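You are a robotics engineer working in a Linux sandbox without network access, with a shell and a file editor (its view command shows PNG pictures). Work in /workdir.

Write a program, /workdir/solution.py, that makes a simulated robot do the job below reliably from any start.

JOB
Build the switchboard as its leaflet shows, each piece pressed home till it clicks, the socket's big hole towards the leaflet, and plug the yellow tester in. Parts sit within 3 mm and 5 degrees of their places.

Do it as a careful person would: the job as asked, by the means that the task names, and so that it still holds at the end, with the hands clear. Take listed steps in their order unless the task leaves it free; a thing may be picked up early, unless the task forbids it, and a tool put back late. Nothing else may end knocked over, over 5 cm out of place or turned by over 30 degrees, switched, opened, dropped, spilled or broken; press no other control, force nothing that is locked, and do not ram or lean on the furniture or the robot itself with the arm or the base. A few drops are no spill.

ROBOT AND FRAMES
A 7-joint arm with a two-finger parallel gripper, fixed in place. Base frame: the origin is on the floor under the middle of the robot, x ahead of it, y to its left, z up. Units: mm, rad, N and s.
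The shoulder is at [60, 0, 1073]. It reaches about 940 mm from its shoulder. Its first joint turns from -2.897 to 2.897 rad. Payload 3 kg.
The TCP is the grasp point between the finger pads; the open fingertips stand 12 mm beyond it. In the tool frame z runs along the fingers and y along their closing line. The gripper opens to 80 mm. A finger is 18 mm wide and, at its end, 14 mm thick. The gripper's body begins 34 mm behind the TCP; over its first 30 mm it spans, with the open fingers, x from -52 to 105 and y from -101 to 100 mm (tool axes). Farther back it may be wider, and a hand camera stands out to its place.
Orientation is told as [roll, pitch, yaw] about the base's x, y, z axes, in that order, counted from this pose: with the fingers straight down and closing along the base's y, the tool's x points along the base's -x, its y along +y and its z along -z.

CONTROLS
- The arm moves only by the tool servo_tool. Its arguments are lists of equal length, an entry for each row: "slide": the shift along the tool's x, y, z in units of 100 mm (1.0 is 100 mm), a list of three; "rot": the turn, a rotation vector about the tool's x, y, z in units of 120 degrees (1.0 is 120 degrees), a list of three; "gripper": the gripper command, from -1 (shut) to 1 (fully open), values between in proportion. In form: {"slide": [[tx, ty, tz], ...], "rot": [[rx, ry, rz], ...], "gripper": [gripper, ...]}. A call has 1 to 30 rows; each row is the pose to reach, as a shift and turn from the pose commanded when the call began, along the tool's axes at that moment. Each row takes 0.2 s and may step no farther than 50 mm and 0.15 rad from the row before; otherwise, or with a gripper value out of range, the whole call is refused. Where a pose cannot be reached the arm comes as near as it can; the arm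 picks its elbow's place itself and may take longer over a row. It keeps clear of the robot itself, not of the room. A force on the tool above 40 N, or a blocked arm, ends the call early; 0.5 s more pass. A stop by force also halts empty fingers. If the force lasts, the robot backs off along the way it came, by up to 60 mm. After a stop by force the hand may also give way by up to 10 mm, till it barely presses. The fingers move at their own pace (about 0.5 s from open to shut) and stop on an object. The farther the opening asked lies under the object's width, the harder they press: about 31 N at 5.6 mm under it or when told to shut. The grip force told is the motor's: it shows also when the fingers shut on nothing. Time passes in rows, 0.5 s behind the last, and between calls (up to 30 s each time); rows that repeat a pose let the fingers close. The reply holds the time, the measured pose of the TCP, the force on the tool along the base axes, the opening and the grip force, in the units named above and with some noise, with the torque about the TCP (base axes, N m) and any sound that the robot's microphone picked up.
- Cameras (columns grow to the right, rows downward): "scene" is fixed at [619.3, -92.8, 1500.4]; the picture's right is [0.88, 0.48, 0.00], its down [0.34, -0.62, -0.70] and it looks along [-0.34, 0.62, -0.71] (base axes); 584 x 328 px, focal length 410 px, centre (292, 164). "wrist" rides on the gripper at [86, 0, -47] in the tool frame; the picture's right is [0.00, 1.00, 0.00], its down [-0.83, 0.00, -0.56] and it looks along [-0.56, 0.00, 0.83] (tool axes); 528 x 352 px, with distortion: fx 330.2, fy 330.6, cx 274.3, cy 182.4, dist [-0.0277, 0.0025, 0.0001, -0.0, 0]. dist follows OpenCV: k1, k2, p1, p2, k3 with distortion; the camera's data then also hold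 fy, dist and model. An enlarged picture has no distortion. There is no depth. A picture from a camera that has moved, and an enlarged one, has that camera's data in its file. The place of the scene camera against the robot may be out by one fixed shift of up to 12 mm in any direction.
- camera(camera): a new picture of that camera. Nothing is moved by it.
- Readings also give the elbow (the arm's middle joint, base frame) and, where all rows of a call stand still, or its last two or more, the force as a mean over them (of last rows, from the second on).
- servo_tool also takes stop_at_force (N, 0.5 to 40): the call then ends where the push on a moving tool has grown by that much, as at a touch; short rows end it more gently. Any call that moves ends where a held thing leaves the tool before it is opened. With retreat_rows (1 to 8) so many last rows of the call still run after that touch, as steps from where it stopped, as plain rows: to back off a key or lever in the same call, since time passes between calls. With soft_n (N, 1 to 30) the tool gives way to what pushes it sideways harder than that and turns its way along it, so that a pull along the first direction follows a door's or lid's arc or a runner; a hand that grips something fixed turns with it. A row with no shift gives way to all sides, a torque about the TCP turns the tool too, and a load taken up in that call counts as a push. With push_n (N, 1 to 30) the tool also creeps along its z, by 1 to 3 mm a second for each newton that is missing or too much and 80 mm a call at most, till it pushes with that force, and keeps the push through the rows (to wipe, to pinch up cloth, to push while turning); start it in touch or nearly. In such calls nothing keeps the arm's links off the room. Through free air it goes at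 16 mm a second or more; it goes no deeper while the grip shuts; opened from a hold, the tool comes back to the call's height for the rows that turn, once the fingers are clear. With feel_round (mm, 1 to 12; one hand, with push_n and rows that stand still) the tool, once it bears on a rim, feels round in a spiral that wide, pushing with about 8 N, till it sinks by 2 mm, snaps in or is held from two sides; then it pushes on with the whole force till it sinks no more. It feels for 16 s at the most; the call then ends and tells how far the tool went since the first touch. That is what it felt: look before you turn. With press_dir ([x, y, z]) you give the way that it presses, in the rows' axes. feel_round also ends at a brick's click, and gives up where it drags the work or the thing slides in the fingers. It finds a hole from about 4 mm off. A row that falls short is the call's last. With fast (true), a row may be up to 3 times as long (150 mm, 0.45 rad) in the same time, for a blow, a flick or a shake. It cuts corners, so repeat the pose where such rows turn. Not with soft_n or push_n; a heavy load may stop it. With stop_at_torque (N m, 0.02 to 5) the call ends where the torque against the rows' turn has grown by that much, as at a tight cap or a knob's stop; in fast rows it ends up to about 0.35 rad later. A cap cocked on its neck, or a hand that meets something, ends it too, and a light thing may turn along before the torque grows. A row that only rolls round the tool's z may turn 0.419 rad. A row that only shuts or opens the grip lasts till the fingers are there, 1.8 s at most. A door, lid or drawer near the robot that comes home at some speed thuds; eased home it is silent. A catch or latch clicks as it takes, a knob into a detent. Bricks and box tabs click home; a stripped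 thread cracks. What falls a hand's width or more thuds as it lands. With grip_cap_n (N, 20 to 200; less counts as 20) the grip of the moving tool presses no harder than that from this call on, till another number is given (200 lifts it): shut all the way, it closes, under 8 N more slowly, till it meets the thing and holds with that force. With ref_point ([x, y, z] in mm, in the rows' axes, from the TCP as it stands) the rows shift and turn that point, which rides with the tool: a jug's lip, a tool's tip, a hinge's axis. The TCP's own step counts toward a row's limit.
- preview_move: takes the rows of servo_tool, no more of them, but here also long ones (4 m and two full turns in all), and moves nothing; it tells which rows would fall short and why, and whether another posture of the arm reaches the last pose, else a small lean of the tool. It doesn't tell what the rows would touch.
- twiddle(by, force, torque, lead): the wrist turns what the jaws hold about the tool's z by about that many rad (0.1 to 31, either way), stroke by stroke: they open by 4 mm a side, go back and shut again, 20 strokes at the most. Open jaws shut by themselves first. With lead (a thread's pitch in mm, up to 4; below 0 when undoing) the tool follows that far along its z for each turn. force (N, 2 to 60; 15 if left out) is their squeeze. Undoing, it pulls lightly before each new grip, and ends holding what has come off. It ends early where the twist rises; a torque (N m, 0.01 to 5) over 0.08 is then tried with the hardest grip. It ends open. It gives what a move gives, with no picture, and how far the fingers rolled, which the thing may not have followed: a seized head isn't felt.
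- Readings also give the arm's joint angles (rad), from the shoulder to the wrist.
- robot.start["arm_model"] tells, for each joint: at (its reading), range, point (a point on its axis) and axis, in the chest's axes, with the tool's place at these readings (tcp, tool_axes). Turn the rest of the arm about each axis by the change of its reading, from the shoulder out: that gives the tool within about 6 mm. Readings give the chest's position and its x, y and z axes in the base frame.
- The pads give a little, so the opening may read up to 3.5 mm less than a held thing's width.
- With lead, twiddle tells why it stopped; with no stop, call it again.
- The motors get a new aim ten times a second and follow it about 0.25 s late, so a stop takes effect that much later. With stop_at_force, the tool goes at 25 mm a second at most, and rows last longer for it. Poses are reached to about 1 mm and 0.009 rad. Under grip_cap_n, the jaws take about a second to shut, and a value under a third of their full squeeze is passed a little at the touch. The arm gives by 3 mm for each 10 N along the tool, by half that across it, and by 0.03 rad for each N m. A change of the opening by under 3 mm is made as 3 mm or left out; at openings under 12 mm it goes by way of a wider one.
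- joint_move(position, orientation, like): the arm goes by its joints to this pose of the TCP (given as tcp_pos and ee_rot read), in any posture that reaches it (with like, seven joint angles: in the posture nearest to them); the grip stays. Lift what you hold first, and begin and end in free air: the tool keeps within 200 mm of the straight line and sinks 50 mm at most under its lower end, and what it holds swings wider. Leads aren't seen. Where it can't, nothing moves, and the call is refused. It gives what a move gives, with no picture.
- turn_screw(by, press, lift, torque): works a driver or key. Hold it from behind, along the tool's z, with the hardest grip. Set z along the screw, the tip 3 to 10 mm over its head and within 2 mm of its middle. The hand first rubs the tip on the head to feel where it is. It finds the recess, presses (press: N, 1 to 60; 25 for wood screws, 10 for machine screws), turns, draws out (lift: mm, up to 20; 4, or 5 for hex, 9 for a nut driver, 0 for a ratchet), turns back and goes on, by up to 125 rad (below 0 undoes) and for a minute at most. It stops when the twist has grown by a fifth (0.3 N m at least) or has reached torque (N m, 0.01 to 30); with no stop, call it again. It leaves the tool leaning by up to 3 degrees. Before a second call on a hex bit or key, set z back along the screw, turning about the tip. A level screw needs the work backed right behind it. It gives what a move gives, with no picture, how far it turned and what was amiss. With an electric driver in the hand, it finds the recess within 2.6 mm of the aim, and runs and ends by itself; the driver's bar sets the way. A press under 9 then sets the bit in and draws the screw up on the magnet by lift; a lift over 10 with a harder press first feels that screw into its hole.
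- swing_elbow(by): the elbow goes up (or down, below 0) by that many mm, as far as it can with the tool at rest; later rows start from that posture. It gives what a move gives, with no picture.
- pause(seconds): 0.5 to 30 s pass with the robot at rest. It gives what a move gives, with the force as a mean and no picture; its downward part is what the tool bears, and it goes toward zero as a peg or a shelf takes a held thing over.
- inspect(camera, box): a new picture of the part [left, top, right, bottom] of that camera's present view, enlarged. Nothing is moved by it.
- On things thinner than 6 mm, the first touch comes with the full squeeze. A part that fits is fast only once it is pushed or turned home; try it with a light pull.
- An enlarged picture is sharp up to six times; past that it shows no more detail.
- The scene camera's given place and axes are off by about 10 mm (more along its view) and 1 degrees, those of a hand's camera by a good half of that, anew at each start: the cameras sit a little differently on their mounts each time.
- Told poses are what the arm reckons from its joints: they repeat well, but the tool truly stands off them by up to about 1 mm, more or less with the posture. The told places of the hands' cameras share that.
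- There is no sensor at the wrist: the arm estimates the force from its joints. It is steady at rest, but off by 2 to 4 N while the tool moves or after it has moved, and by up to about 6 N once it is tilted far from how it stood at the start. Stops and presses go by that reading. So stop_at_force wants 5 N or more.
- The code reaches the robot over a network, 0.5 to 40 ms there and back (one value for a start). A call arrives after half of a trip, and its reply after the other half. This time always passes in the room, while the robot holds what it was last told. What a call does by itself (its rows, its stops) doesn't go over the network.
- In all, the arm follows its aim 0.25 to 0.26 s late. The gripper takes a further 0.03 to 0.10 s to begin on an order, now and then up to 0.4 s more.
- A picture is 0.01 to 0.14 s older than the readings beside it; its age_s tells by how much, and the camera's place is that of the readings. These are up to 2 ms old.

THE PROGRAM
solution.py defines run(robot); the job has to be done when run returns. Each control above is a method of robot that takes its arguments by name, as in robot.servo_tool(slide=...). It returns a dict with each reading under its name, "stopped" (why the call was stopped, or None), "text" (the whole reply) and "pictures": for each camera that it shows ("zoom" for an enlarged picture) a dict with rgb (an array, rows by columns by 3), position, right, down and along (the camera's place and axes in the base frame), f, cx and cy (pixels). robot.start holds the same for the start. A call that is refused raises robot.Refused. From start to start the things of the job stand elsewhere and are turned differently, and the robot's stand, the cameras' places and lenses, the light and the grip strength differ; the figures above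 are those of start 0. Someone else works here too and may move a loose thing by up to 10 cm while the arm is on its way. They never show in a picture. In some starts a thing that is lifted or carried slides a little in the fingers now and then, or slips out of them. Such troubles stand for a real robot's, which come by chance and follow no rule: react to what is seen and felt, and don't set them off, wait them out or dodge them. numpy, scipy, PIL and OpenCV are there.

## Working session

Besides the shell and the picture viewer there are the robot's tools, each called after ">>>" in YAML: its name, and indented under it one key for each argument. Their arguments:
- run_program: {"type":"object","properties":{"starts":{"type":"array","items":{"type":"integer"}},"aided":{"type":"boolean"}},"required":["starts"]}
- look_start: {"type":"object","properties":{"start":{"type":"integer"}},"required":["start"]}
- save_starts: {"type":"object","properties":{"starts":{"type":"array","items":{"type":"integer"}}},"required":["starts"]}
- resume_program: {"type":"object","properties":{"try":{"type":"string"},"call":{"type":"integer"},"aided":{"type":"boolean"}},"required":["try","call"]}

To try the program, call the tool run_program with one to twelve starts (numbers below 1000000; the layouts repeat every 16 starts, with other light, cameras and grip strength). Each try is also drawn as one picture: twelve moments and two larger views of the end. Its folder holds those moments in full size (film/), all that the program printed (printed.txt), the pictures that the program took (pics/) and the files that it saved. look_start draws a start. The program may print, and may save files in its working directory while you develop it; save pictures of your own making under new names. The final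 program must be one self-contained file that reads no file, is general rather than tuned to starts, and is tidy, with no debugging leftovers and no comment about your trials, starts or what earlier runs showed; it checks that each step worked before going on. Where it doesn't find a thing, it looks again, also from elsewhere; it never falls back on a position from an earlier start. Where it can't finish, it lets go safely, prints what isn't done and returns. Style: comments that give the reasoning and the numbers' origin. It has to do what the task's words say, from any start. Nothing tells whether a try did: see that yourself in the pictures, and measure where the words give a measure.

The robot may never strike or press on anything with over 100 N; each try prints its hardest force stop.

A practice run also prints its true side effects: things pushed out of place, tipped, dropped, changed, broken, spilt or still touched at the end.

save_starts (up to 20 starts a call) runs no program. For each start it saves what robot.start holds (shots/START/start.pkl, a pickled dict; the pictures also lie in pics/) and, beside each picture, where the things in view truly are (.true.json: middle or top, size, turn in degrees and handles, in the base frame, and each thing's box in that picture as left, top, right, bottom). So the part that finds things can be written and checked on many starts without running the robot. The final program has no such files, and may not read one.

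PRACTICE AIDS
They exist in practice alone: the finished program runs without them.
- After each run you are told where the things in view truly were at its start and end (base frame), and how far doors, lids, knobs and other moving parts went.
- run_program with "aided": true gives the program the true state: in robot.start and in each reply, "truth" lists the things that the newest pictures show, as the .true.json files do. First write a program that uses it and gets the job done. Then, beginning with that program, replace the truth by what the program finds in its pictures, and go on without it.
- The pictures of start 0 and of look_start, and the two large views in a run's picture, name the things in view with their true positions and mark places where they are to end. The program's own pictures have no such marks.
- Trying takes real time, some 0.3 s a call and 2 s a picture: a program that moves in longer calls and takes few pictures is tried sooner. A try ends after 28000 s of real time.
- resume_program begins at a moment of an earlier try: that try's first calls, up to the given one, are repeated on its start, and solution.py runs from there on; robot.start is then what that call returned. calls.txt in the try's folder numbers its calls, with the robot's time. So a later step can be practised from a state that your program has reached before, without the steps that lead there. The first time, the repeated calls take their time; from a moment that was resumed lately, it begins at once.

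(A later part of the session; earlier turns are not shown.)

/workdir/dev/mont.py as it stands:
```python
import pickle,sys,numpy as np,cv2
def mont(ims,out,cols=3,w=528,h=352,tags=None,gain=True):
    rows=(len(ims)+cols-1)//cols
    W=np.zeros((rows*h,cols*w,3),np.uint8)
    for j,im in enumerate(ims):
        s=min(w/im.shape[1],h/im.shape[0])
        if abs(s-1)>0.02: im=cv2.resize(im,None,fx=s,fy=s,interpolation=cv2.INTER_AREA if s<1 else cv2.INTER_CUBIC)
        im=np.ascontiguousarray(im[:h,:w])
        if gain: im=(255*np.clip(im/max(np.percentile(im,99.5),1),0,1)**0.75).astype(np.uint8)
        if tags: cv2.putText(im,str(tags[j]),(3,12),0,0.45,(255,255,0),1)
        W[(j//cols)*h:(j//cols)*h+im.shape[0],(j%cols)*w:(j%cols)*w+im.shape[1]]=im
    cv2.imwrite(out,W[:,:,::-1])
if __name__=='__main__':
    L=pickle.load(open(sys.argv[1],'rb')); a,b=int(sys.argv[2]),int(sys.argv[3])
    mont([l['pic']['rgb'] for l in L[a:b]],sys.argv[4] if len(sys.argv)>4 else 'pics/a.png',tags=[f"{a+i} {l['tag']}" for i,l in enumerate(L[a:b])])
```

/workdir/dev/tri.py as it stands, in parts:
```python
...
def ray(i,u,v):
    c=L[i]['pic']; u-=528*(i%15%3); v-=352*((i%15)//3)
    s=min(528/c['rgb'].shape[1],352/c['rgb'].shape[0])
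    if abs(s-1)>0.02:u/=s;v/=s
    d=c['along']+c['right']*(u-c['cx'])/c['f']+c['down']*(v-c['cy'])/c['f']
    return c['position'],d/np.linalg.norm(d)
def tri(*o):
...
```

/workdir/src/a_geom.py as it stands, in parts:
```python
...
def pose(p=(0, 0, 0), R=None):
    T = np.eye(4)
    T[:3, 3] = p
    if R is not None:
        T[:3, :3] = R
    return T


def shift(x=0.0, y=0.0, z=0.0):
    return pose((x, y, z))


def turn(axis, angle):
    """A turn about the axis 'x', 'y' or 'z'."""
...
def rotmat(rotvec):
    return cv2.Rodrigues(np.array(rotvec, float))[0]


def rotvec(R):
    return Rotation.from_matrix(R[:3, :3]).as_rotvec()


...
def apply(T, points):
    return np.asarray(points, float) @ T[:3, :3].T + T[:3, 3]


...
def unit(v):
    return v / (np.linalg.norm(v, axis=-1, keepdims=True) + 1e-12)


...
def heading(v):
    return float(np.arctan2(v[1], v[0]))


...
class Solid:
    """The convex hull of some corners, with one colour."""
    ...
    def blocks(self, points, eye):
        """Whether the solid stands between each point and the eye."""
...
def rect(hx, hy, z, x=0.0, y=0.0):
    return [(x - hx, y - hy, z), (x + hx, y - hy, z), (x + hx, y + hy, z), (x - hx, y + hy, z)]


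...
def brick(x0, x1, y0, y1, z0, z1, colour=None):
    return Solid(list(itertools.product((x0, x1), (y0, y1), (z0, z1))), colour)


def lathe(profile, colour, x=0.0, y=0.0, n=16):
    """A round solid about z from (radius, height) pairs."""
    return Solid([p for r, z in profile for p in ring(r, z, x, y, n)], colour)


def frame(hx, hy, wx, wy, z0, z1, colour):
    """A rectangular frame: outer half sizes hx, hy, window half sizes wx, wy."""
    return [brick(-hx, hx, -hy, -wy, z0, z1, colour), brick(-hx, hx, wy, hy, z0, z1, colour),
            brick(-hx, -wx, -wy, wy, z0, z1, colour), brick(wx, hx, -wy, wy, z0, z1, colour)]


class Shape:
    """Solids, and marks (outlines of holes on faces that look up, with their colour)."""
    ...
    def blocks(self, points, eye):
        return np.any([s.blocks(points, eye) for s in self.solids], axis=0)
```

View /workdir/pics/a.png

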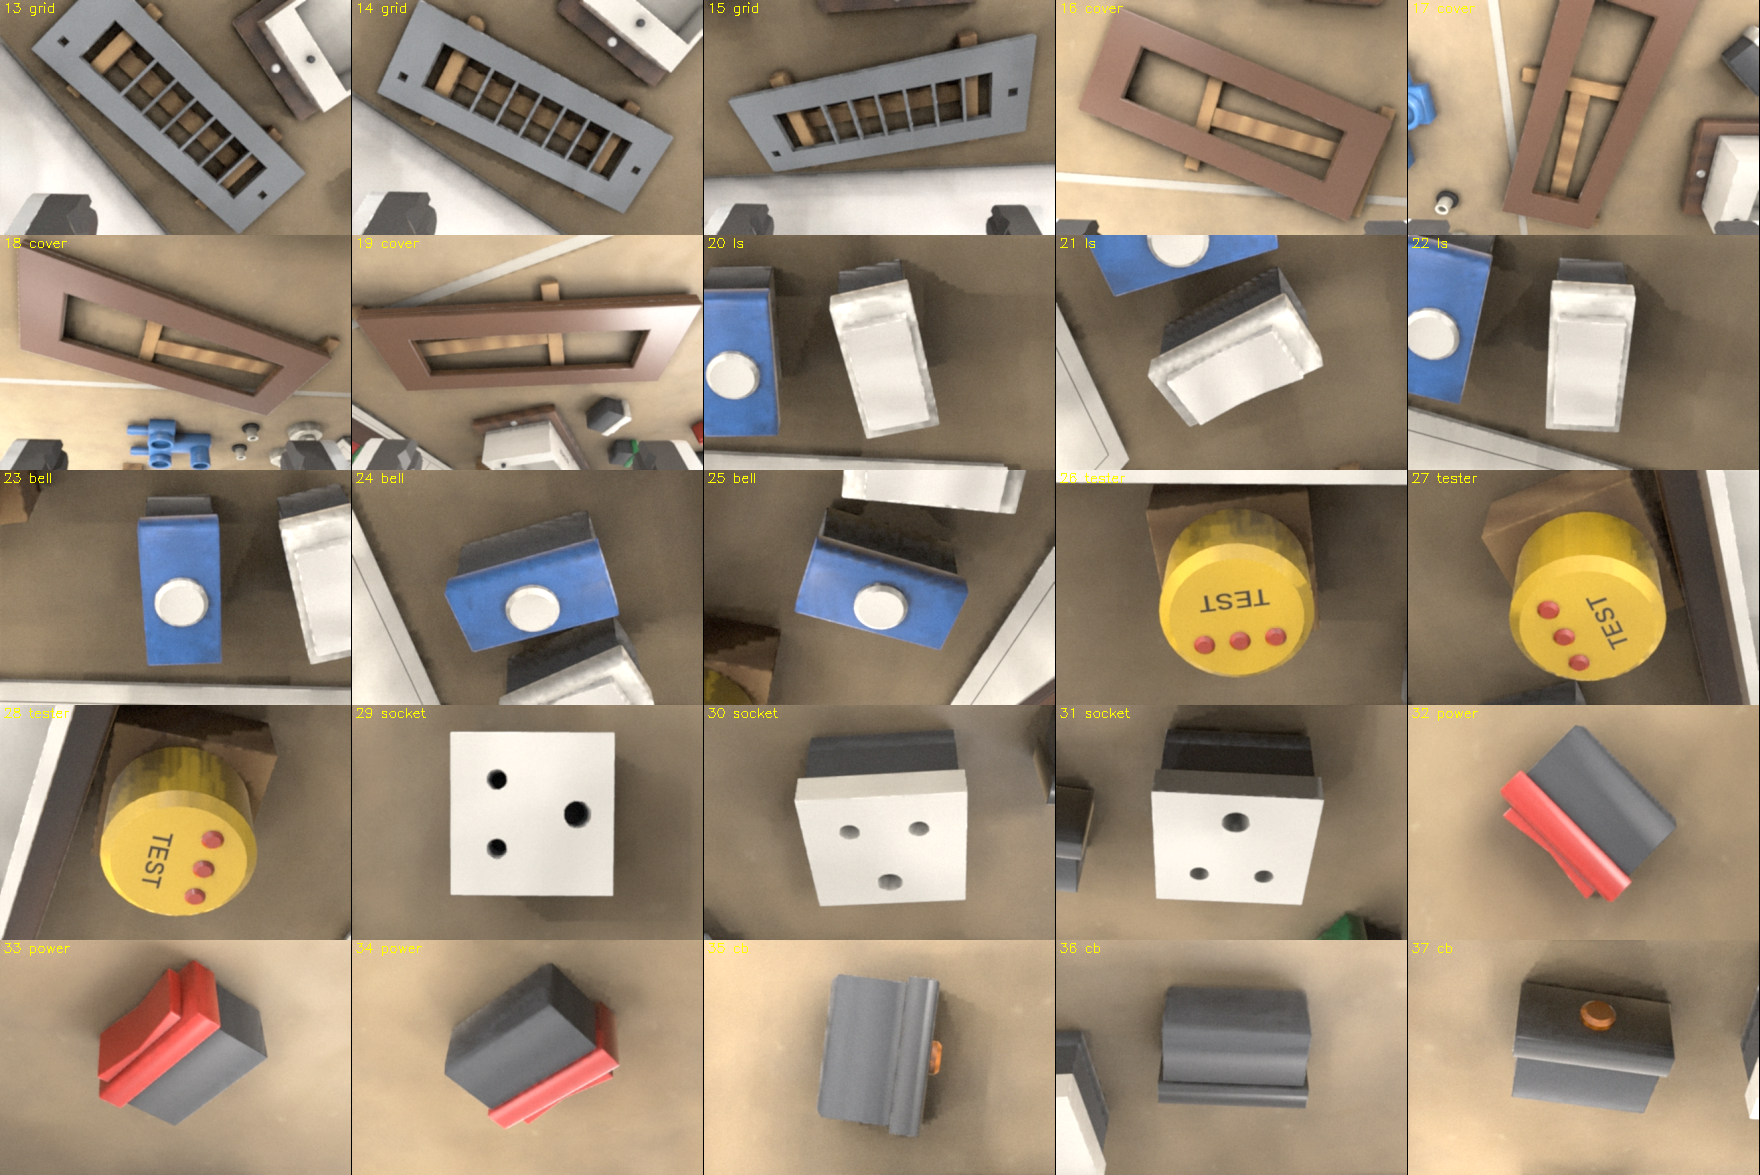

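```bash
cd /workdir; cat > src/c_fit.py <<'E'
# ======================================================================
# Fitting shapes to the edges in pictures
# ======================================================================
class Lens:
    """How a camera truly sits and focuses, relative to what is told of it."""

    def __init__(self):
        self.error = np.zeros(7)        # shift, turn (the camera's axes), relative focal length

    @property
    def offset(self):
        return pose(self.error[:3], rotmat(self.error[3:6]))


class View:
    """One picture without distortion; `screens` are the (shape, pose) pairs of the hand in it."""

    def __init__(self, picture, lens, screens=()):
        self.rgb = np.asarray(picture['rgb'])
        self.smooth = cv2.GaussianBlur(self.rgb.astype(np.float32), (0, 0), 0.9)
        axes = np.column_stack([picture[k] for k in ('right', 'down', 'along')])
        self.told = pose(picture['position'], Rotation.from_matrix(axes).as_matrix())
        self.told_f = float(picture['f'])
        self.centre = np.array([picture['cx'], picture['cy']], float) - 0.5
        self.size = np.array(self.rgb.shape[1::-1])
        self.lens, self.screens = lens, list(screens)

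    @property
    def T(self):
        return self.told @ self.lens.offset

    @property
    def eye(self):
        return self.T[:3, 3]

    @property
    def f(self):
        return self.told_f * (1 + self.lens.error[6])

    def project(self, points):
        c = apply(inv(self.T), points)
        return c[..., :2] / np.maximum(c[..., 2:], 1.0) * self.f + self.centre

    def scale(self, points):
        """Pixels per mm at the points."""
        return self.f / np.maximum(apply(inv(self.T), points)[..., 2], 1.0)

    def shows(self, points, border=0):
        uv = self.project(points)
        return ((uv >= border) & (uv <= self.size - 1 - border)).all(-1)

    def ray(self, uv):
        xy = (np.asarray(uv, float) - self.centre) / self.f
        return unit(np.concatenate([xy, np.ones_like(xy[..., :1])], -1) @ self.T[:3, :3].T)

    def on_level(self, uv, z):
        """The points at height z that show at the pixels uv."""
        ray = self.ray(uv)
        return self.eye + ray * ((z - self.eye[2]) / np.minimum(ray[..., 2:], -1e-6))


def hidden(points, eye, things):
    """Which points are behind one of the (shape, pose) pairs, seen from the eye."""
    mask = np.zeros(len(points), bool)
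    rays = unit(points - eye)
    for shape, T in things:
        middle = apply(T, shape.middle) - eye
        near = ~mask & (np.linalg.norm(np.cross(rays, middle), axis=1) < shape.radius)
        if near.any():
            back = inv(T)
            mask[near] = shape.blocks(apply(back, points[near]), apply(back, eye))
    return mask


def seen_edges(view, shape, T, others=()):
    """Indices of the shape's edge points that the view shows."""
    eye = apply(inv(T), view.eye)
    towards = unit(eye - shape.points)
    face1, face2 = (shape.n1 * towards).sum(1), (shape.n2 * towards).sum(1)
    keep = np.where(shape.sharp, np.maximum(face1, face2) > 0.02, face1 * face2 < 0)
    keep &= np.abs((shape.tangents * towards).sum(1)) < 0.95
    index = np.flatnonzero(keep & view.shows(apply(T, shape.points), 4))
    index = index[~shape.blocks(shape.points[index], eye)]
    return index[~hidden(apply(T, shape.points[index]), view.eye, list(others) + view.screens)]


def edge_candidates(view, points, halves, reach):
    """Search across each edge piece (middle, half vector) for steps of colour.

    Gives the pixels, the normals, and the offsets (mm) and strengths of the three best steps.
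    """
    uv = view.project(points)
    along = view.project(points + halves) - uv
    normal = unit(along[:, ::-1] * [1, -1])
    scale = view.scale(points)
    span = np.maximum(reach * scale, 2.0)
    n = int(np.clip(span.max() * 1.4, 4, 40))
    steps = np.linspace(-1, 1, 2 * n + 1)[None] * (span[:, None] + 1)
    taps = np.linspace(-0.8, 0.8, 5)
    grid = (uv[:, None, None] + steps[:, :, None, None] * normal[:, None, None]
            + taps[None, None, :, None] * along[:, None, None]).astype(np.float32)
    grid = grid.reshape(len(uv), -1, 2)
    profile = cv2.remap(view.smooth, grid[..., 0], grid[..., 1], cv2.INTER_LINEAR,
                        borderMode=cv2.BORDER_REPLICATE).reshape(len(uv), -1, 5, 3).mean(2)
    pitch = (steps[:, 1] - steps[:, 0])[:, None, None]
    slope = np.gradient(profile, axis=1) / pitch / (profile.mean((1, 2), keepdims=True) + 15)
    grey = slope.mean(2, keepdims=True)
    # A change of hue counts more than one of brightness, which shadows make too.
    strength = np.sqrt(grey[..., 0] ** 2 + 6 * ((slope - grey) ** 2).mean(2))
    left, mid, right = strength[:, :-2], strength[:, 1:-1], strength[:, 2:]
    peaks = np.where((mid > left) & (mid >= right), mid, 0)
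    exact = steps[:, 1:-1] + pitch[:, 0] * np.clip(
        0.5 * (right - left) / np.maximum(2 * mid - left - right, 1e-9), -0.5, 0.5)
    best = np.argsort(-peaks, axis=1)[:, :3]
    offsets = np.take_along_axis(exact, best, 1) / scale[:, None]
    return uv, normal, offsets, np.take_along_axis(peaks, best, 1)


class Fit:
    """A shape's pose that is being fitted; `spread` says how far it may stray from the guess
    (mm along and rad about the base's axes, about the shape's middle)."""

    def __init__(self, shape, T, spread=(20, 20, 20, 0.5, 0.5, 0.5)):
        self.shape, self.T, self.guess = shape, T.copy(), T.copy()
        self.spread = np.array(spread, float)
        self.support = 0.0      # share of the shown edges that lie on a step in the picture
        self.shown = 0.0        # mm of edge that the pictures show

    def strayed(self):
        return np.r_[apply(self.T, self.shape.middle) - apply(self.guess, self.shape.middle),
                     rotvec(self.T[:3, :3] @ self.guess[:3, :3].T)]

    def nudge(self, step):
        middle = apply(self.T, self.shape.middle)
        self.T = pose(middle + step[:3], rotmat(step[3:])) @ pose(-middle) @ self.T


class Matches:
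    """One shape's edge points in one view, with the steps found across them."""
    CLEAR_STEP = 0.02           # relative change per pixel; the grain gives about a quarter of it

    def __init__(self, view, fit, index, reach):
        self.view, self.fit, self.index = view, fit, index
        shape = fit.shape
        points = apply(fit.T, shape.points[index])
        halves = (shape.tangents[index] * shape.lengths[index, None] / 2) @ fit.T[:3, :3].T
        self.uv, self.normal, self.offsets, strength = edge_candidates(view, points, halves, reach)
        self.scale = view.scale(points)
        self.lengths = shape.lengths[index]
        self.clear = strength ** 2 / (strength ** 2 + self.CLEAR_STEP ** 2)
        self.trust = self.clear * np.sqrt(strength / (strength[:, :1] + 1e-9))

    def residuals(self, width):
        """Distance (mm) to the likeliest step, and its weight."""
        now = self.view.project(apply(self.fit.T, self.fit.shape.points[self.index]))
        gaps = self.offsets - (((now - self.uv) * self.normal).sum(1) / self.scale)[:, None]
        width = np.maximum(width, 0.5 / self.scale)[:, None]
        weights = self.trust / (1 + (gaps / width) ** 2) ** 2
        best = weights.argmax(1)[:, None]
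        return np.take_along_axis(gaps, best, 1)[:, 0], np.take_along_axis(weights, best, 1)[:, 0]

    def slopes(self):
        """How the residuals change with the shape's pose and with the lens's error."""
        T = self.view.T
        points = apply(self.fit.T, self.fit.shape.points[self.index])
        c = apply(inv(T), points)
        g = np.column_stack([self.normal, -(self.normal * c[:, :2]).sum(1) / c[:, 2]])
        world = g @ T[:3, :3].T
        arm = points - apply(self.fit.T, self.fit.shape.middle)
        return (np.hstack([world, np.cross(arm, world)]),
                np.column_stack([-g, -np.cross(c, g), (self.normal * c[:, :2]).sum(1)]))


def fit_edges(fits, views, reaches=(3.0, 1.5, 0.8), others=(), lens=None):
    """Move the shapes (and with `lens` the camera's mount) till their edges meet the pictures'.

    Robust Gauss-Newton; the search across the edges narrows with each entry of `reaches` (mm).
    """
    # The mount is stated to be off by some 6 mm and half a degree.
    lens_spread = np.array([6, 6, 8, 0.012, 0.012, 0.012, 0.01])
    n = 6 * len(fits)
    matches = []
    for reach in reaches:
        matches = []
        for view, (k, fit) in itertools.product(views, enumerate(fits)):
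            rest = [(f.shape, f.T) for f in fits if f is not fit] + list(others)
            index = seen_edges(view, fit.shape, fit.T, rest)
            if len(index) >= 4:
                matches.append((k, Matches(view, fit, index, reach)))
        for width in reach * np.array([1.0, 0.7, 0.5, 0.35, 0.3]):
            stiffness = 1 / np.concatenate([f.spread for f in fits] + [lens_spread]) ** 2
            strayed = np.concatenate([f.strayed() for f in fits] + [lens.error if lens else np.zeros(7)])
            H, b = np.diag(stiffness), -stiffness * strayed
            for k, m in matches:
                gaps, weights = m.residuals(width)
                J = np.zeros((len(gaps), n + 7))
                J[:, 6 * k:6 * k + 6], of_lens = m.slopes()
                if m.view.lens is lens:
                    J[:, n:] = of_lens
                weights = weights * m.lengths / 3 / np.maximum(2 * width, 1 / m.scale) ** 2
                H += J.T @ (J * weights[:, None])
                b += J.T @ (weights * gaps)
            step = np.linalg.solve(H, b)
            for k, fit in enumerate(fits):
                fit.nudge(step[6 * k:6 * k + 6])
            if lens:
                lens.error += step[n:]
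    for k, fit in enumerate(fits):
        own = [m for j, m in matches if j == k]
        fit.shown = sum(m.lengths.sum() for m in own)
        fit.support = sum(m.residuals(0.6)[1] @ m.lengths for m in own) / max(fit.shown, 1)
    return matches
E
cat > src/b_shapes.py <<'E'
def module_shape(colour, top, hx=11.1):
    bx = hx - 1.3
    body = Solid(rect(bx - 1.5, 19.5, 0) + rect(bx, 21, 2) + rect(bx, 21, 23), 'dark')
    return [body, brick(-hx, hx, -22.5, 22.5, 23, 31, colour)] + top
def rocker(colour):
    return [Solid(rect(9, 18, 31)[:2] + [(-9, 0, 31), (9, 0, 31), (-9, 0, 33), (9, 0, 33), (-9, -18, 34), (9, -18, 34)], colour),
            Solid(rect(9, 18, 31)[2:] + [(-9, 0, 31), (9, 0, 31), (-9, 0, 33), (9, 0, 33), (-9, 18, 35), (9, 18, 35)], colour)]
def button(r, colour):
    return [lathe([(r, 31), (r, 33), (r - 1, 34)], colour)]
BOX = Shape(frame(119, 42, 96, 38, -50, 0, 'white') + [brick(-96, 96, -38, 38, -50, -40, 'white'), brick(-135, 135, -55, 55, -50, -40, 'brown'),
     lathe([(3, 0), (3, 3), (2, 4.5)], 'dark', -107, 0), lathe([(3, 0), (3, 3), (2, 4.5)], 'dark', 107, 21)])
GRID = Shape(frame(119, 42, 90, 21.3, 0, 6, 'grey') + [brick(x - 1.2, x + 1.2, -21.3, 21.3, 0, 6, 'grey') for x in np.arange(-3, 3) * 22.9],
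     [(rect(3.6, 3.6, 6, -107, 0), 'dark'), (rect(3.6, 3.6, 6, 107, 21), 'dark')])
COVER = Shape(frame(123, 46, 92, 23, 8, 12, 'brown') + frame(123, 46, 120, 43, 0, 8, 'brown'))
E
cat > dev/lib.py <<'E'
import glob,sys,pickle,json,os
sys.path.insert(0,'/workdir/dev')
for f in sorted(glob.glob('/workdir/src/*.py')): exec(compile(open(f).read(),f,'exec'))
from mont import mont
np.set_printoptions(precision=3,suppress=True,linewidth=170)
def overlay(v,things,k=1,others=()):
    im=(255*np.clip(v.rgb/max(np.percentile(v.rgb,99.5),1),0,1)**0.75).astype(np.uint8)
    if k!=1: im=cv2.resize(im,None,fx=k,fy=k,interpolation=cv2.INTER_CUBIC)
    im=np.ascontiguousarray(im)
    for s,T in things:
        i=seen_edges(v,s,T,[t for t in things if t[1] is not T]+list(others))
        h=s.tangents[i]*s.lengths[i,None]*0.25
        for a,b in zip(v.project(apply(T,s.points[i]-h)),v.project(apply(T,s.points[i]+h))):
            cv2.line(im,tuple((((a+.5)*k-.5)*16).astype(int).tolist()),tuple((((b+.5)*k-.5)*16).astype(int).tolist()),(255,0,255),1,cv2.LINE_AA,4)
    return im
E
cat > dev/cal1.py <<'E'
from lib import *
L=pickle.load(open('runs/007_start6/log.pkl','rb'))
lens=Lens()
V=[View(l['pic'],lens) for l in L]
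rim=Shape([brick(-119,119,-42,42,-1,0)])
fb=Fit(rim,shift(720,205,765)@turn('z',deg(-90)),(30,30,30,.001,.001,.5))
for v in V[:11]:
    f=Fit(rim,fb.T,(30,30,30,.001,.001,.5)); fit_edges([f],[v],(14,8,4,2,1)); print(f.T[:3,3],np.degrees(heading(f.T[:3,0])),f.support)
fg=Fit(GRID,shift(737,363,734)@turn('z',deg(9)),(30,30,30,.001,.001,.5))
mont([overlay(v,[(BOX,fb.T),(GRID,fg.T)]) for v in V[:6]],'pics/a.png',gain=False)
E
python3 dev/cal1.py
```

```text
[722.12  215.519 761.752] -90.15164795837231 0.5383135029042286
[724.13  212.658 763.659] -90.30321482925001 0.4947622043953669
[725.607 201.011 756.67 ] -90.19887105870251 0.5581874172045479
[721.204 208.857 775.894] -89.9642358148721 0.776948299144865
[720.227 220.398 773.935] -89.79789017043454 0.7476806726152351
[717.884 193.555 775.641] -89.97650630253264 0.6794790883555141
[718.472 208.889 773.506] -89.78551309094262 0.6302401179884389
[716.879 197.485 775.834] -90.08561879712194 0.6176384487083305
[716.725 198.224 775.781] -90.12900755962183 0.5832600657262041
[723.668 208.285 773.658] -90.08081646482236 0.600446259079036
[722.507 201.085 774.945] -89.91945835138141 0.8271476252019966
```

View /workdir/pics/a.png

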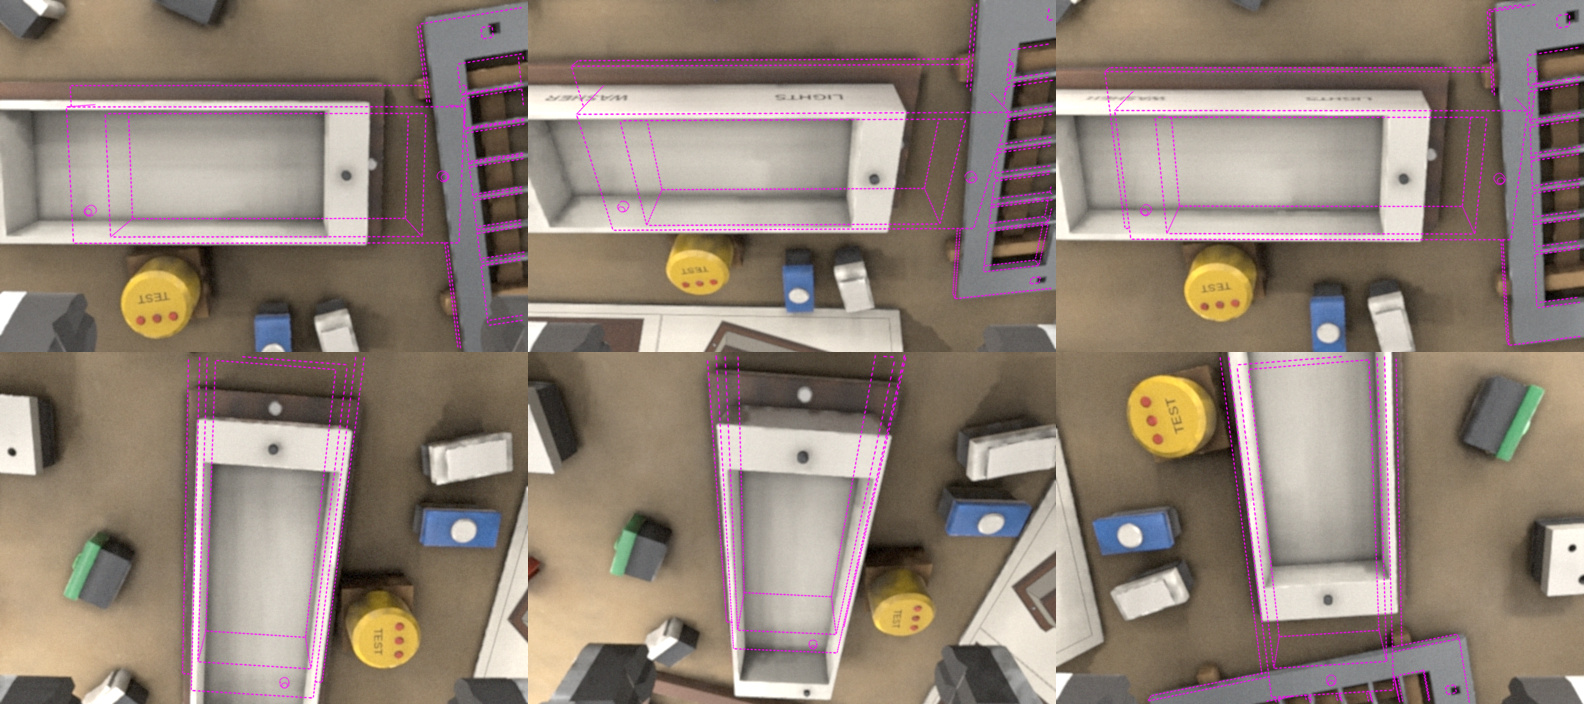

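```bash
cd /workdir; cat > dev/cal1.py <<'E'
from lib import *
L=pickle.load(open('runs/007_start6/log.pkl','rb'))
lens=Lens()
V=[View(l['pic'],lens) for l in L]
pegs=[lathe([(3, 0), (3, 3), (2, 4.5)], 'dark', -107, 0), lathe([(3, 0), (3, 3), (2, 4.5)], 'dark', 107, 21)]
rim=Shape([brick(-119,119,-42,42,-40,0)])
fb=Fit(rim,shift(720,155,770)@turn('z',deg(-90)),(30,30,30,.01,.01,.5))
for v in V[:11]:
    f=Fit(rim,fb.T,(30,30,30,.001,.001,.5)); fit_edges([f],[v],(8,4,2,1)); print(f.T[:3,3],np.degrees(heading(f.T[:3,0])),f.support)
fg=Fit(Shape([brick(-119,119,-42,42,0,6)]),shift(737,363,734)@turn('z',deg(9)),(30,30,30,.01,.01,.5))
VV=V[:11]+V[13:16]
M=fit_edges([fb,fg],VV,(8,6,4,2,1,.7),lens=lens)
print(lens.error,fb.T,fg.T,fb.support,fg.support,sep='\n')
for v in V[:11]:
    f=Fit(rim,fb.T,(30,30,30,.0001,.0001,.5)); fit_edges([f],[v],(2,1,.7)); print(f.T[:3,3],np.degrees(heading(f.T[:3,0])),f.support)
pickle.dump((lens.error,fb.T,fg.T),open('dev/cal7.pkl','wb'))
mont([overlay(v,[(BOX,fb.T),(GRID,fg.T)]) for v in V[:6]+V[13:16]],'pics/a.png',gain=False)
E
python3 dev/cal1.py
```

```text
[722.256 157.588 760.609] -90.30530397213128 0.5413920939637715
[716.831 146.65  771.59 ] -90.07657344170737 0.6365145390746003
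[716.872 147.842 772.495] -90.12825399922139 0.743116933905966
[721.237 148.199 775.909] -89.97250858756874 0.8798483441471905
[720.459 149.213 773.694] -89.82684522698462 0.7878611626229919
[717.901 154.899 775.64 ] -89.97223691955226 0.7590264781862427
[718.679 153.712 773.513] -89.78115037870319 0.7898920477226007
[716.756 147.956 775.78 ] -90.16415191165224 0.795081660533372
[716.561 147.438 775.741] -90.19437364187647 0.7825221368166364
[716.652 155.729 761.379] -90.15158313869793 0.5654979706980108
[722.581 147.535 774.958] -89.92263215380014 0.8801870017082654
[ 1.04   2.768  6.261  0.002 -0.01  -0.002 -0.005]
[[ -0.001   1.     -0.005 719.672]
 [ -1.     -0.001  -0.001 153.666]
 [ -0.001   0.005   1.    770.626]
 [  0.      0.      0.      1.   ]]
[[  0.988  -0.154  -0.001 736.48 ]
 [  0.154   0.988  -0.003 362.584]
 [  0.002   0.003   1.    734.639]
 [  0.      0.      0.      1.   ]]
0.5903692274315255
0.6697966962152537
[718.798 152.124 773.989] -90.14042552758191 0.8575832045538283
[721.141 154.331 768.92 ] -90.0399109545375 0.5796633989148218
[719.85  153.58  770.052] -90.0632848517092 0.7275778862562041
[719.828 154.789 771.746] -90.0554040594498 0.8024556392527216
[719.509 153.793 770.878] -90.08327008961764 0.6858591945949443
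[719.608 152.176 771.606] -90.05005696311342 0.7704611096395546
[719.721 153.508 770.534] -90.02116912406268 0.785542950940255
[719.585 154.083 771.103] -90.04804441984913 0.7931321240943833
[719.488 153.243 771.071] -90.07074318875294 0.78693228859416
[718.532 154.063 768.539] -90.0681306782016 0.6475202654441874
[719.974 153.894 771.504] -90.03122188748705 0.8067216843616615
```

View /workdir/pics/a.png

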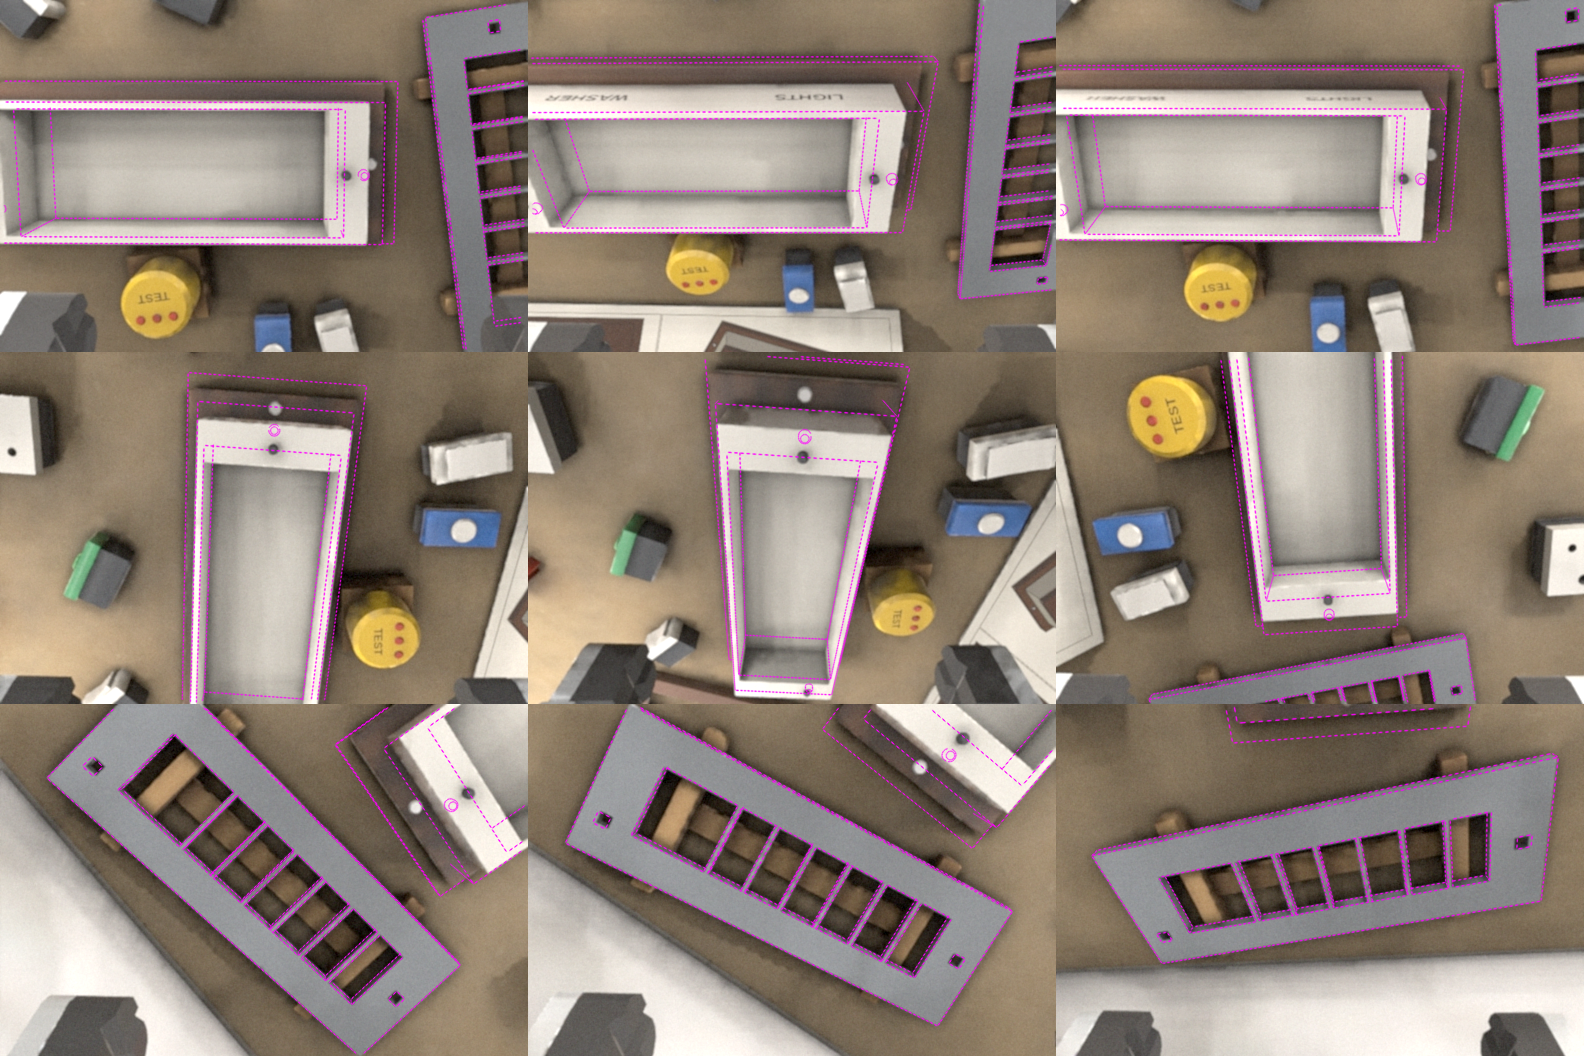

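```bash
cd /workdir; cat > dev/metro.py <<'E'
from lib import *
from scipy.spatial import cKDTree
def metro(build,P,free,sets,reaches=(1.5,1,.7,.6),quiet=False):
    """sets: list of (fit, views, others)"""
    P=dict(P)
    for reach in reaches:
        s=build(P)
        D=[]
        for k in free:
            s2=build({**P,k:P[k]+1e-3})
            d,i=cKDTree(s2.points).query(s.points)
            dd=(s2.points[i]-s.points)/1e-3; dd[d>5e-3]=0; D.append(dd)
        D=np.array(D)
        n=len(free); N=n+6*len(sets)
        H=np.eye(N)*1e-3;b=np.zeros(N)
        for j,(f,vs,o) in enumerate(sets):
            f.shape=s
            M=fit_edges([f],vs,(reach,),others=o)
            sl=slice(n+6*j,n+6*j+6)
            H[sl,sl]+=np.diag(1/f.spread**2); b[sl]-=f.strayed()/f.spread**2
            for _,m in M:
                g,w=m.residuals(reach*.5); J=np.zeros((len(g),N)); J[:,sl]=m.slopes()[0]
                J[:,:n]=np.einsum('kpi,pi->pk',D[:,m.index]@f.T[:3,:3].T,J[:,sl][:,:3])
                w=w*m.lengths/3
                H+=J.T@(J*w[:,None]); b+=J.T@(w*g)
        H[:n,:n]+=np.eye(n)*.05
        st=np.linalg.solve(H,b)
        for i,k in enumerate(free): P[k]+=st[i]
        for j,(f,vs,o) in enumerate(sets): f.nudge(st[n+6*j:n+6*j+6])
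    for f,_,_ in sets: f.shape=build(P)
    if not quiet: print({k:round(float(v),2) for k,v in P.items()},[round(float(f.support),2) for f,_,_ in sets])
    return P
def box(P):
    g=type('g',(),P)
    return Shape(frame(g.hx,g.hy,g.wx,g.wy,-g.h,0,'white')+[brick(-g.wx,g.wx,-g.wy,g.wy,-g.h,-g.fl,'white'),brick(-g.bx,g.bx,-g.by,g.by,-g.H,-g.h,'brown'),
     lathe([(g.pr,0),(g.pr,g.ph),(g.pr-1,g.ph+1)],'dark',-g.px,0),lathe([(g.pr,0),(g.pr,g.ph),(g.pr-1,g.ph+1)],'dark',g.px,g.py)])
def grid(P):
    g=type('g',(),P)
    return Shape(frame(g.hx,g.hy,g.wx,g.wy,0,g.t,'grey')+[brick(x-g.d,x+g.d,-g.wy,g.wy,0,g.t,'grey') for x in np.arange(-3,3)*g.pitch+g.x0],
     [(rect(g.hr,g.hr,g.t,-g.px,0),'dark'),(rect(g.hr,g.hr,g.t,g.px,g.py),'dark')])
def cover(P):
    g=type('g',(),P)
    return Shape(frame(g.hx,g.hy,g.wx,g.wy,12-g.t,12,'brown')+frame(g.hx,g.hy,g.hx-3,g.hy-3,g.z0,12-g.t,'brown'))
E
cat > dev/cal1.py <<'E'
from metro import *
L=pickle.load(open('runs/007_start6/log.pkl','rb'))
lens=Lens(); lens.error=pickle.load(open('dev/cal7.pkl','rb'))[0]
V=[View(l['pic'],lens) for l in L]
PB=dict(hx=119,hy=42,wx=96,wy=38,h=40,fl=37,H=50,bx=135,by=55,pr=3,ph=4,px=107,py=21)
PG=dict(hx=119,hy=42,wx=90,wy=21.3,t=6,d=1.2,pitch=22.9,x0=0,hr=3.6,px=107,py=21)
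PC=dict(hx=123,hy=46,wx=92,wy=23,t=4,z0=0)
fb=Fit(box(PB),shift(720,145,770)@turn('z',deg(-90)),(30,30,30,.01,.01,.5))
fg=Fit(grid(PG),shift(737,363,734)@turn('z',deg(9)),(30,30,30,.01,.01,.5))
fc=Fit(cover(PC),shift(659,-91,725)@turn('z',deg(-18)))
VV=V[:11]+V[13:16]
for it in range(4):
    fit_edges([fb,fg],VV,(4,2,1,.7) if it==0 else (1,.7),lens=lens)
    print(lens.error*[1,1,1,1e3,1e3,1e3,1e3])
    PB=metro(box,PB,list(PB),[(fb,V[:11],[])],(2,1.5,1) if it<2 else (1,.7))
    PG=metro(grid,PG,[k for k in PG if k not in('hx',)],[(fg,V[13:16]+V[:3],[])],(1,.7))
fit_edges([fc],V[16:20],(8,4,2,1))
PC=metro(cover,PC,list(PC),[(fc,V[16:20],[])],(2,1.5,1,.7))
print(fb.T,fg.T,fc.T,sep='\n')
for v in V[:11]:
    f=Fit(fb.shape,fb.T,(30,30,30,.1,.1,.5)); fit_edges([f],[v],(2,1,.7)); print(f.strayed()*[1,1,1,1e3,1e3,1e3],round(f.support,2))
pickle.dump((lens.error,fb.T,fg.T),open('dev/cal7.pkl','wb'))
E
python3 dev/cal1.py
```

```text
[  1.312   2.465   6.057   2.103 -11.454   0.027  -4.16 ]
{'hx': 118.92, 'hy': 42.21, 'wx': 95.74, 'wy': 38.25, 'h': 38.78, 'fl': 36.09, 'H': 47.81, 'bx': 134.95, 'by': 54.31, 'pr': 2.86, 'ph': 3.67, 'px': 106.04, 'py': 20.06} [0.57]
{'hx': 119.0, 'hy': 42.13, 'wx': 89.8, 'wy': 21.04, 't': 5.72, 'd': 1.38, 'pitch': 22.81, 'x0': -0.01, 'hr': 3.39, 'px': 106.1, 'py': 20.03} [0.71]
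[  1.217   2.553   5.881   2.135 -11.168   0.306  -4.687]
{'hx': 118.67, 'hy': 42.23, 'wx': 95.45, 'wy': 38.18, 'h': 38.4, 'fl': 33.97, 'H': 48.17, 'bx': 134.68, 'by': 54.17, 'pr': 2.9, 'ph': 3.28, 'px': 105.7, 'py': 19.84} [0.61]
{'hx': 119.0, 'hy': 42.19, 'wx': 89.81, 'wy': 21.02, 't': 5.67, 'd': 1.42, 'pitch': 22.8, 'x0': 0.0, 'hr': 3.39, 'px': 106.07, 'py': 20.07} [0.73]
[  1.181   2.505   5.691   1.885 -11.018   0.192  -4.002]
{'hx': 118.78, 'hy': 42.24, 'wx': 95.58, 'wy': 38.11, 'h': 38.4, 'fl': 33.1, 'H': 48.23, 'bx': 134.8, 'by': 54.15, 'pr': 2.88, 'ph': 3.25, 'px': 105.81, 'py': 19.88} [0.63]
{'hx': 119.0, 'hy': 42.21, 'wx': 89.8, 'wy': 21.02, 't': 5.65, 'd': 1.42, 'pitch': 22.8, 'x0': 0.01, 'hr': 3.39, 'px': 106.06, 'py': 20.07} [0.73]
[  1.163   2.494   5.719   1.861 -10.969   0.199  -4.061]
{'hx': 119.03, 'hy': 42.25, 'wx': 95.82, 'wy': 38.08, 'h': 38.34, 'fl': 32.71, 'H': 48.25, 'bx': 135.02, 'by': 54.14, 'pr': 2.88, 'ph': 3.2, 'px': 106.05, 'py': 19.95} [0.65]
{'hx': 119.0, 'hy': 42.21, 'wx': 89.8, 'wy': 21.02, 't': 5.64, 'd': 1.42, 'pitch': 22.8, 'x0': 0.01, 'hr': 3.38, 'px': 106.06, 'py': 20.08} [0.73]
{'hx': 123.19, 'hy': 45.88, 'wx': 92.76, 'wy': 23.42, 't': 5.96, 'z0': 0.45} [0.63]
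[[ -0.003   1.     -0.002 719.471]
 [ -1.     -0.003  -0.001 144.458]
 [ -0.001   0.002   1.    770.083]
 [  0.      0.      0.      1.   ]]
[[  0.988  -0.152  -0.002 736.76 ]
 [  0.152   0.988   0.002 362.556]
 [  0.001  -0.002   1.    734.909]
 [  0.      0.      0.      1.   ]]
[[  0.947   0.32   -0.01  658.869]
 [ -0.319   0.946   0.051 -91.172]
 [  0.025  -0.045   0.999 724.416]
 [  0.      0.      0.      1.   ]]
[-0.111 -0.085  1.067 -1.696 -1.787  0.274] 0.62
[ 0.389  0.092 -0.384 -3.251 -7.08  -3.107] 0.6
[-0.148 -0.061  0.219 -4.492 -1.056 -2.141] 0.65
[0.107 0.324 0.276 1.971 2.882 0.692] 0.76
[-0.097  0.076 -0.061 -1.38  -1.113  0.054] 0.68
[ 0.066 -0.143  0.212  2.976  4.324  0.51 ] 0.73
[ 0.148  0.088 -0.122  0.056  1.497  0.802] 0.71
[-0.043 -0.125  0.124  1.048  1.295  0.856] 0.78
[-0.146 -0.091  0.294  0.32  -1.306  0.143] 0.77
[-0.267 -0.09  -0.581 -6.323  1.919  2.638] 0.68
[ 0.106 -0.026 -0.186  2.035  3.003  0.352] 0.68
```

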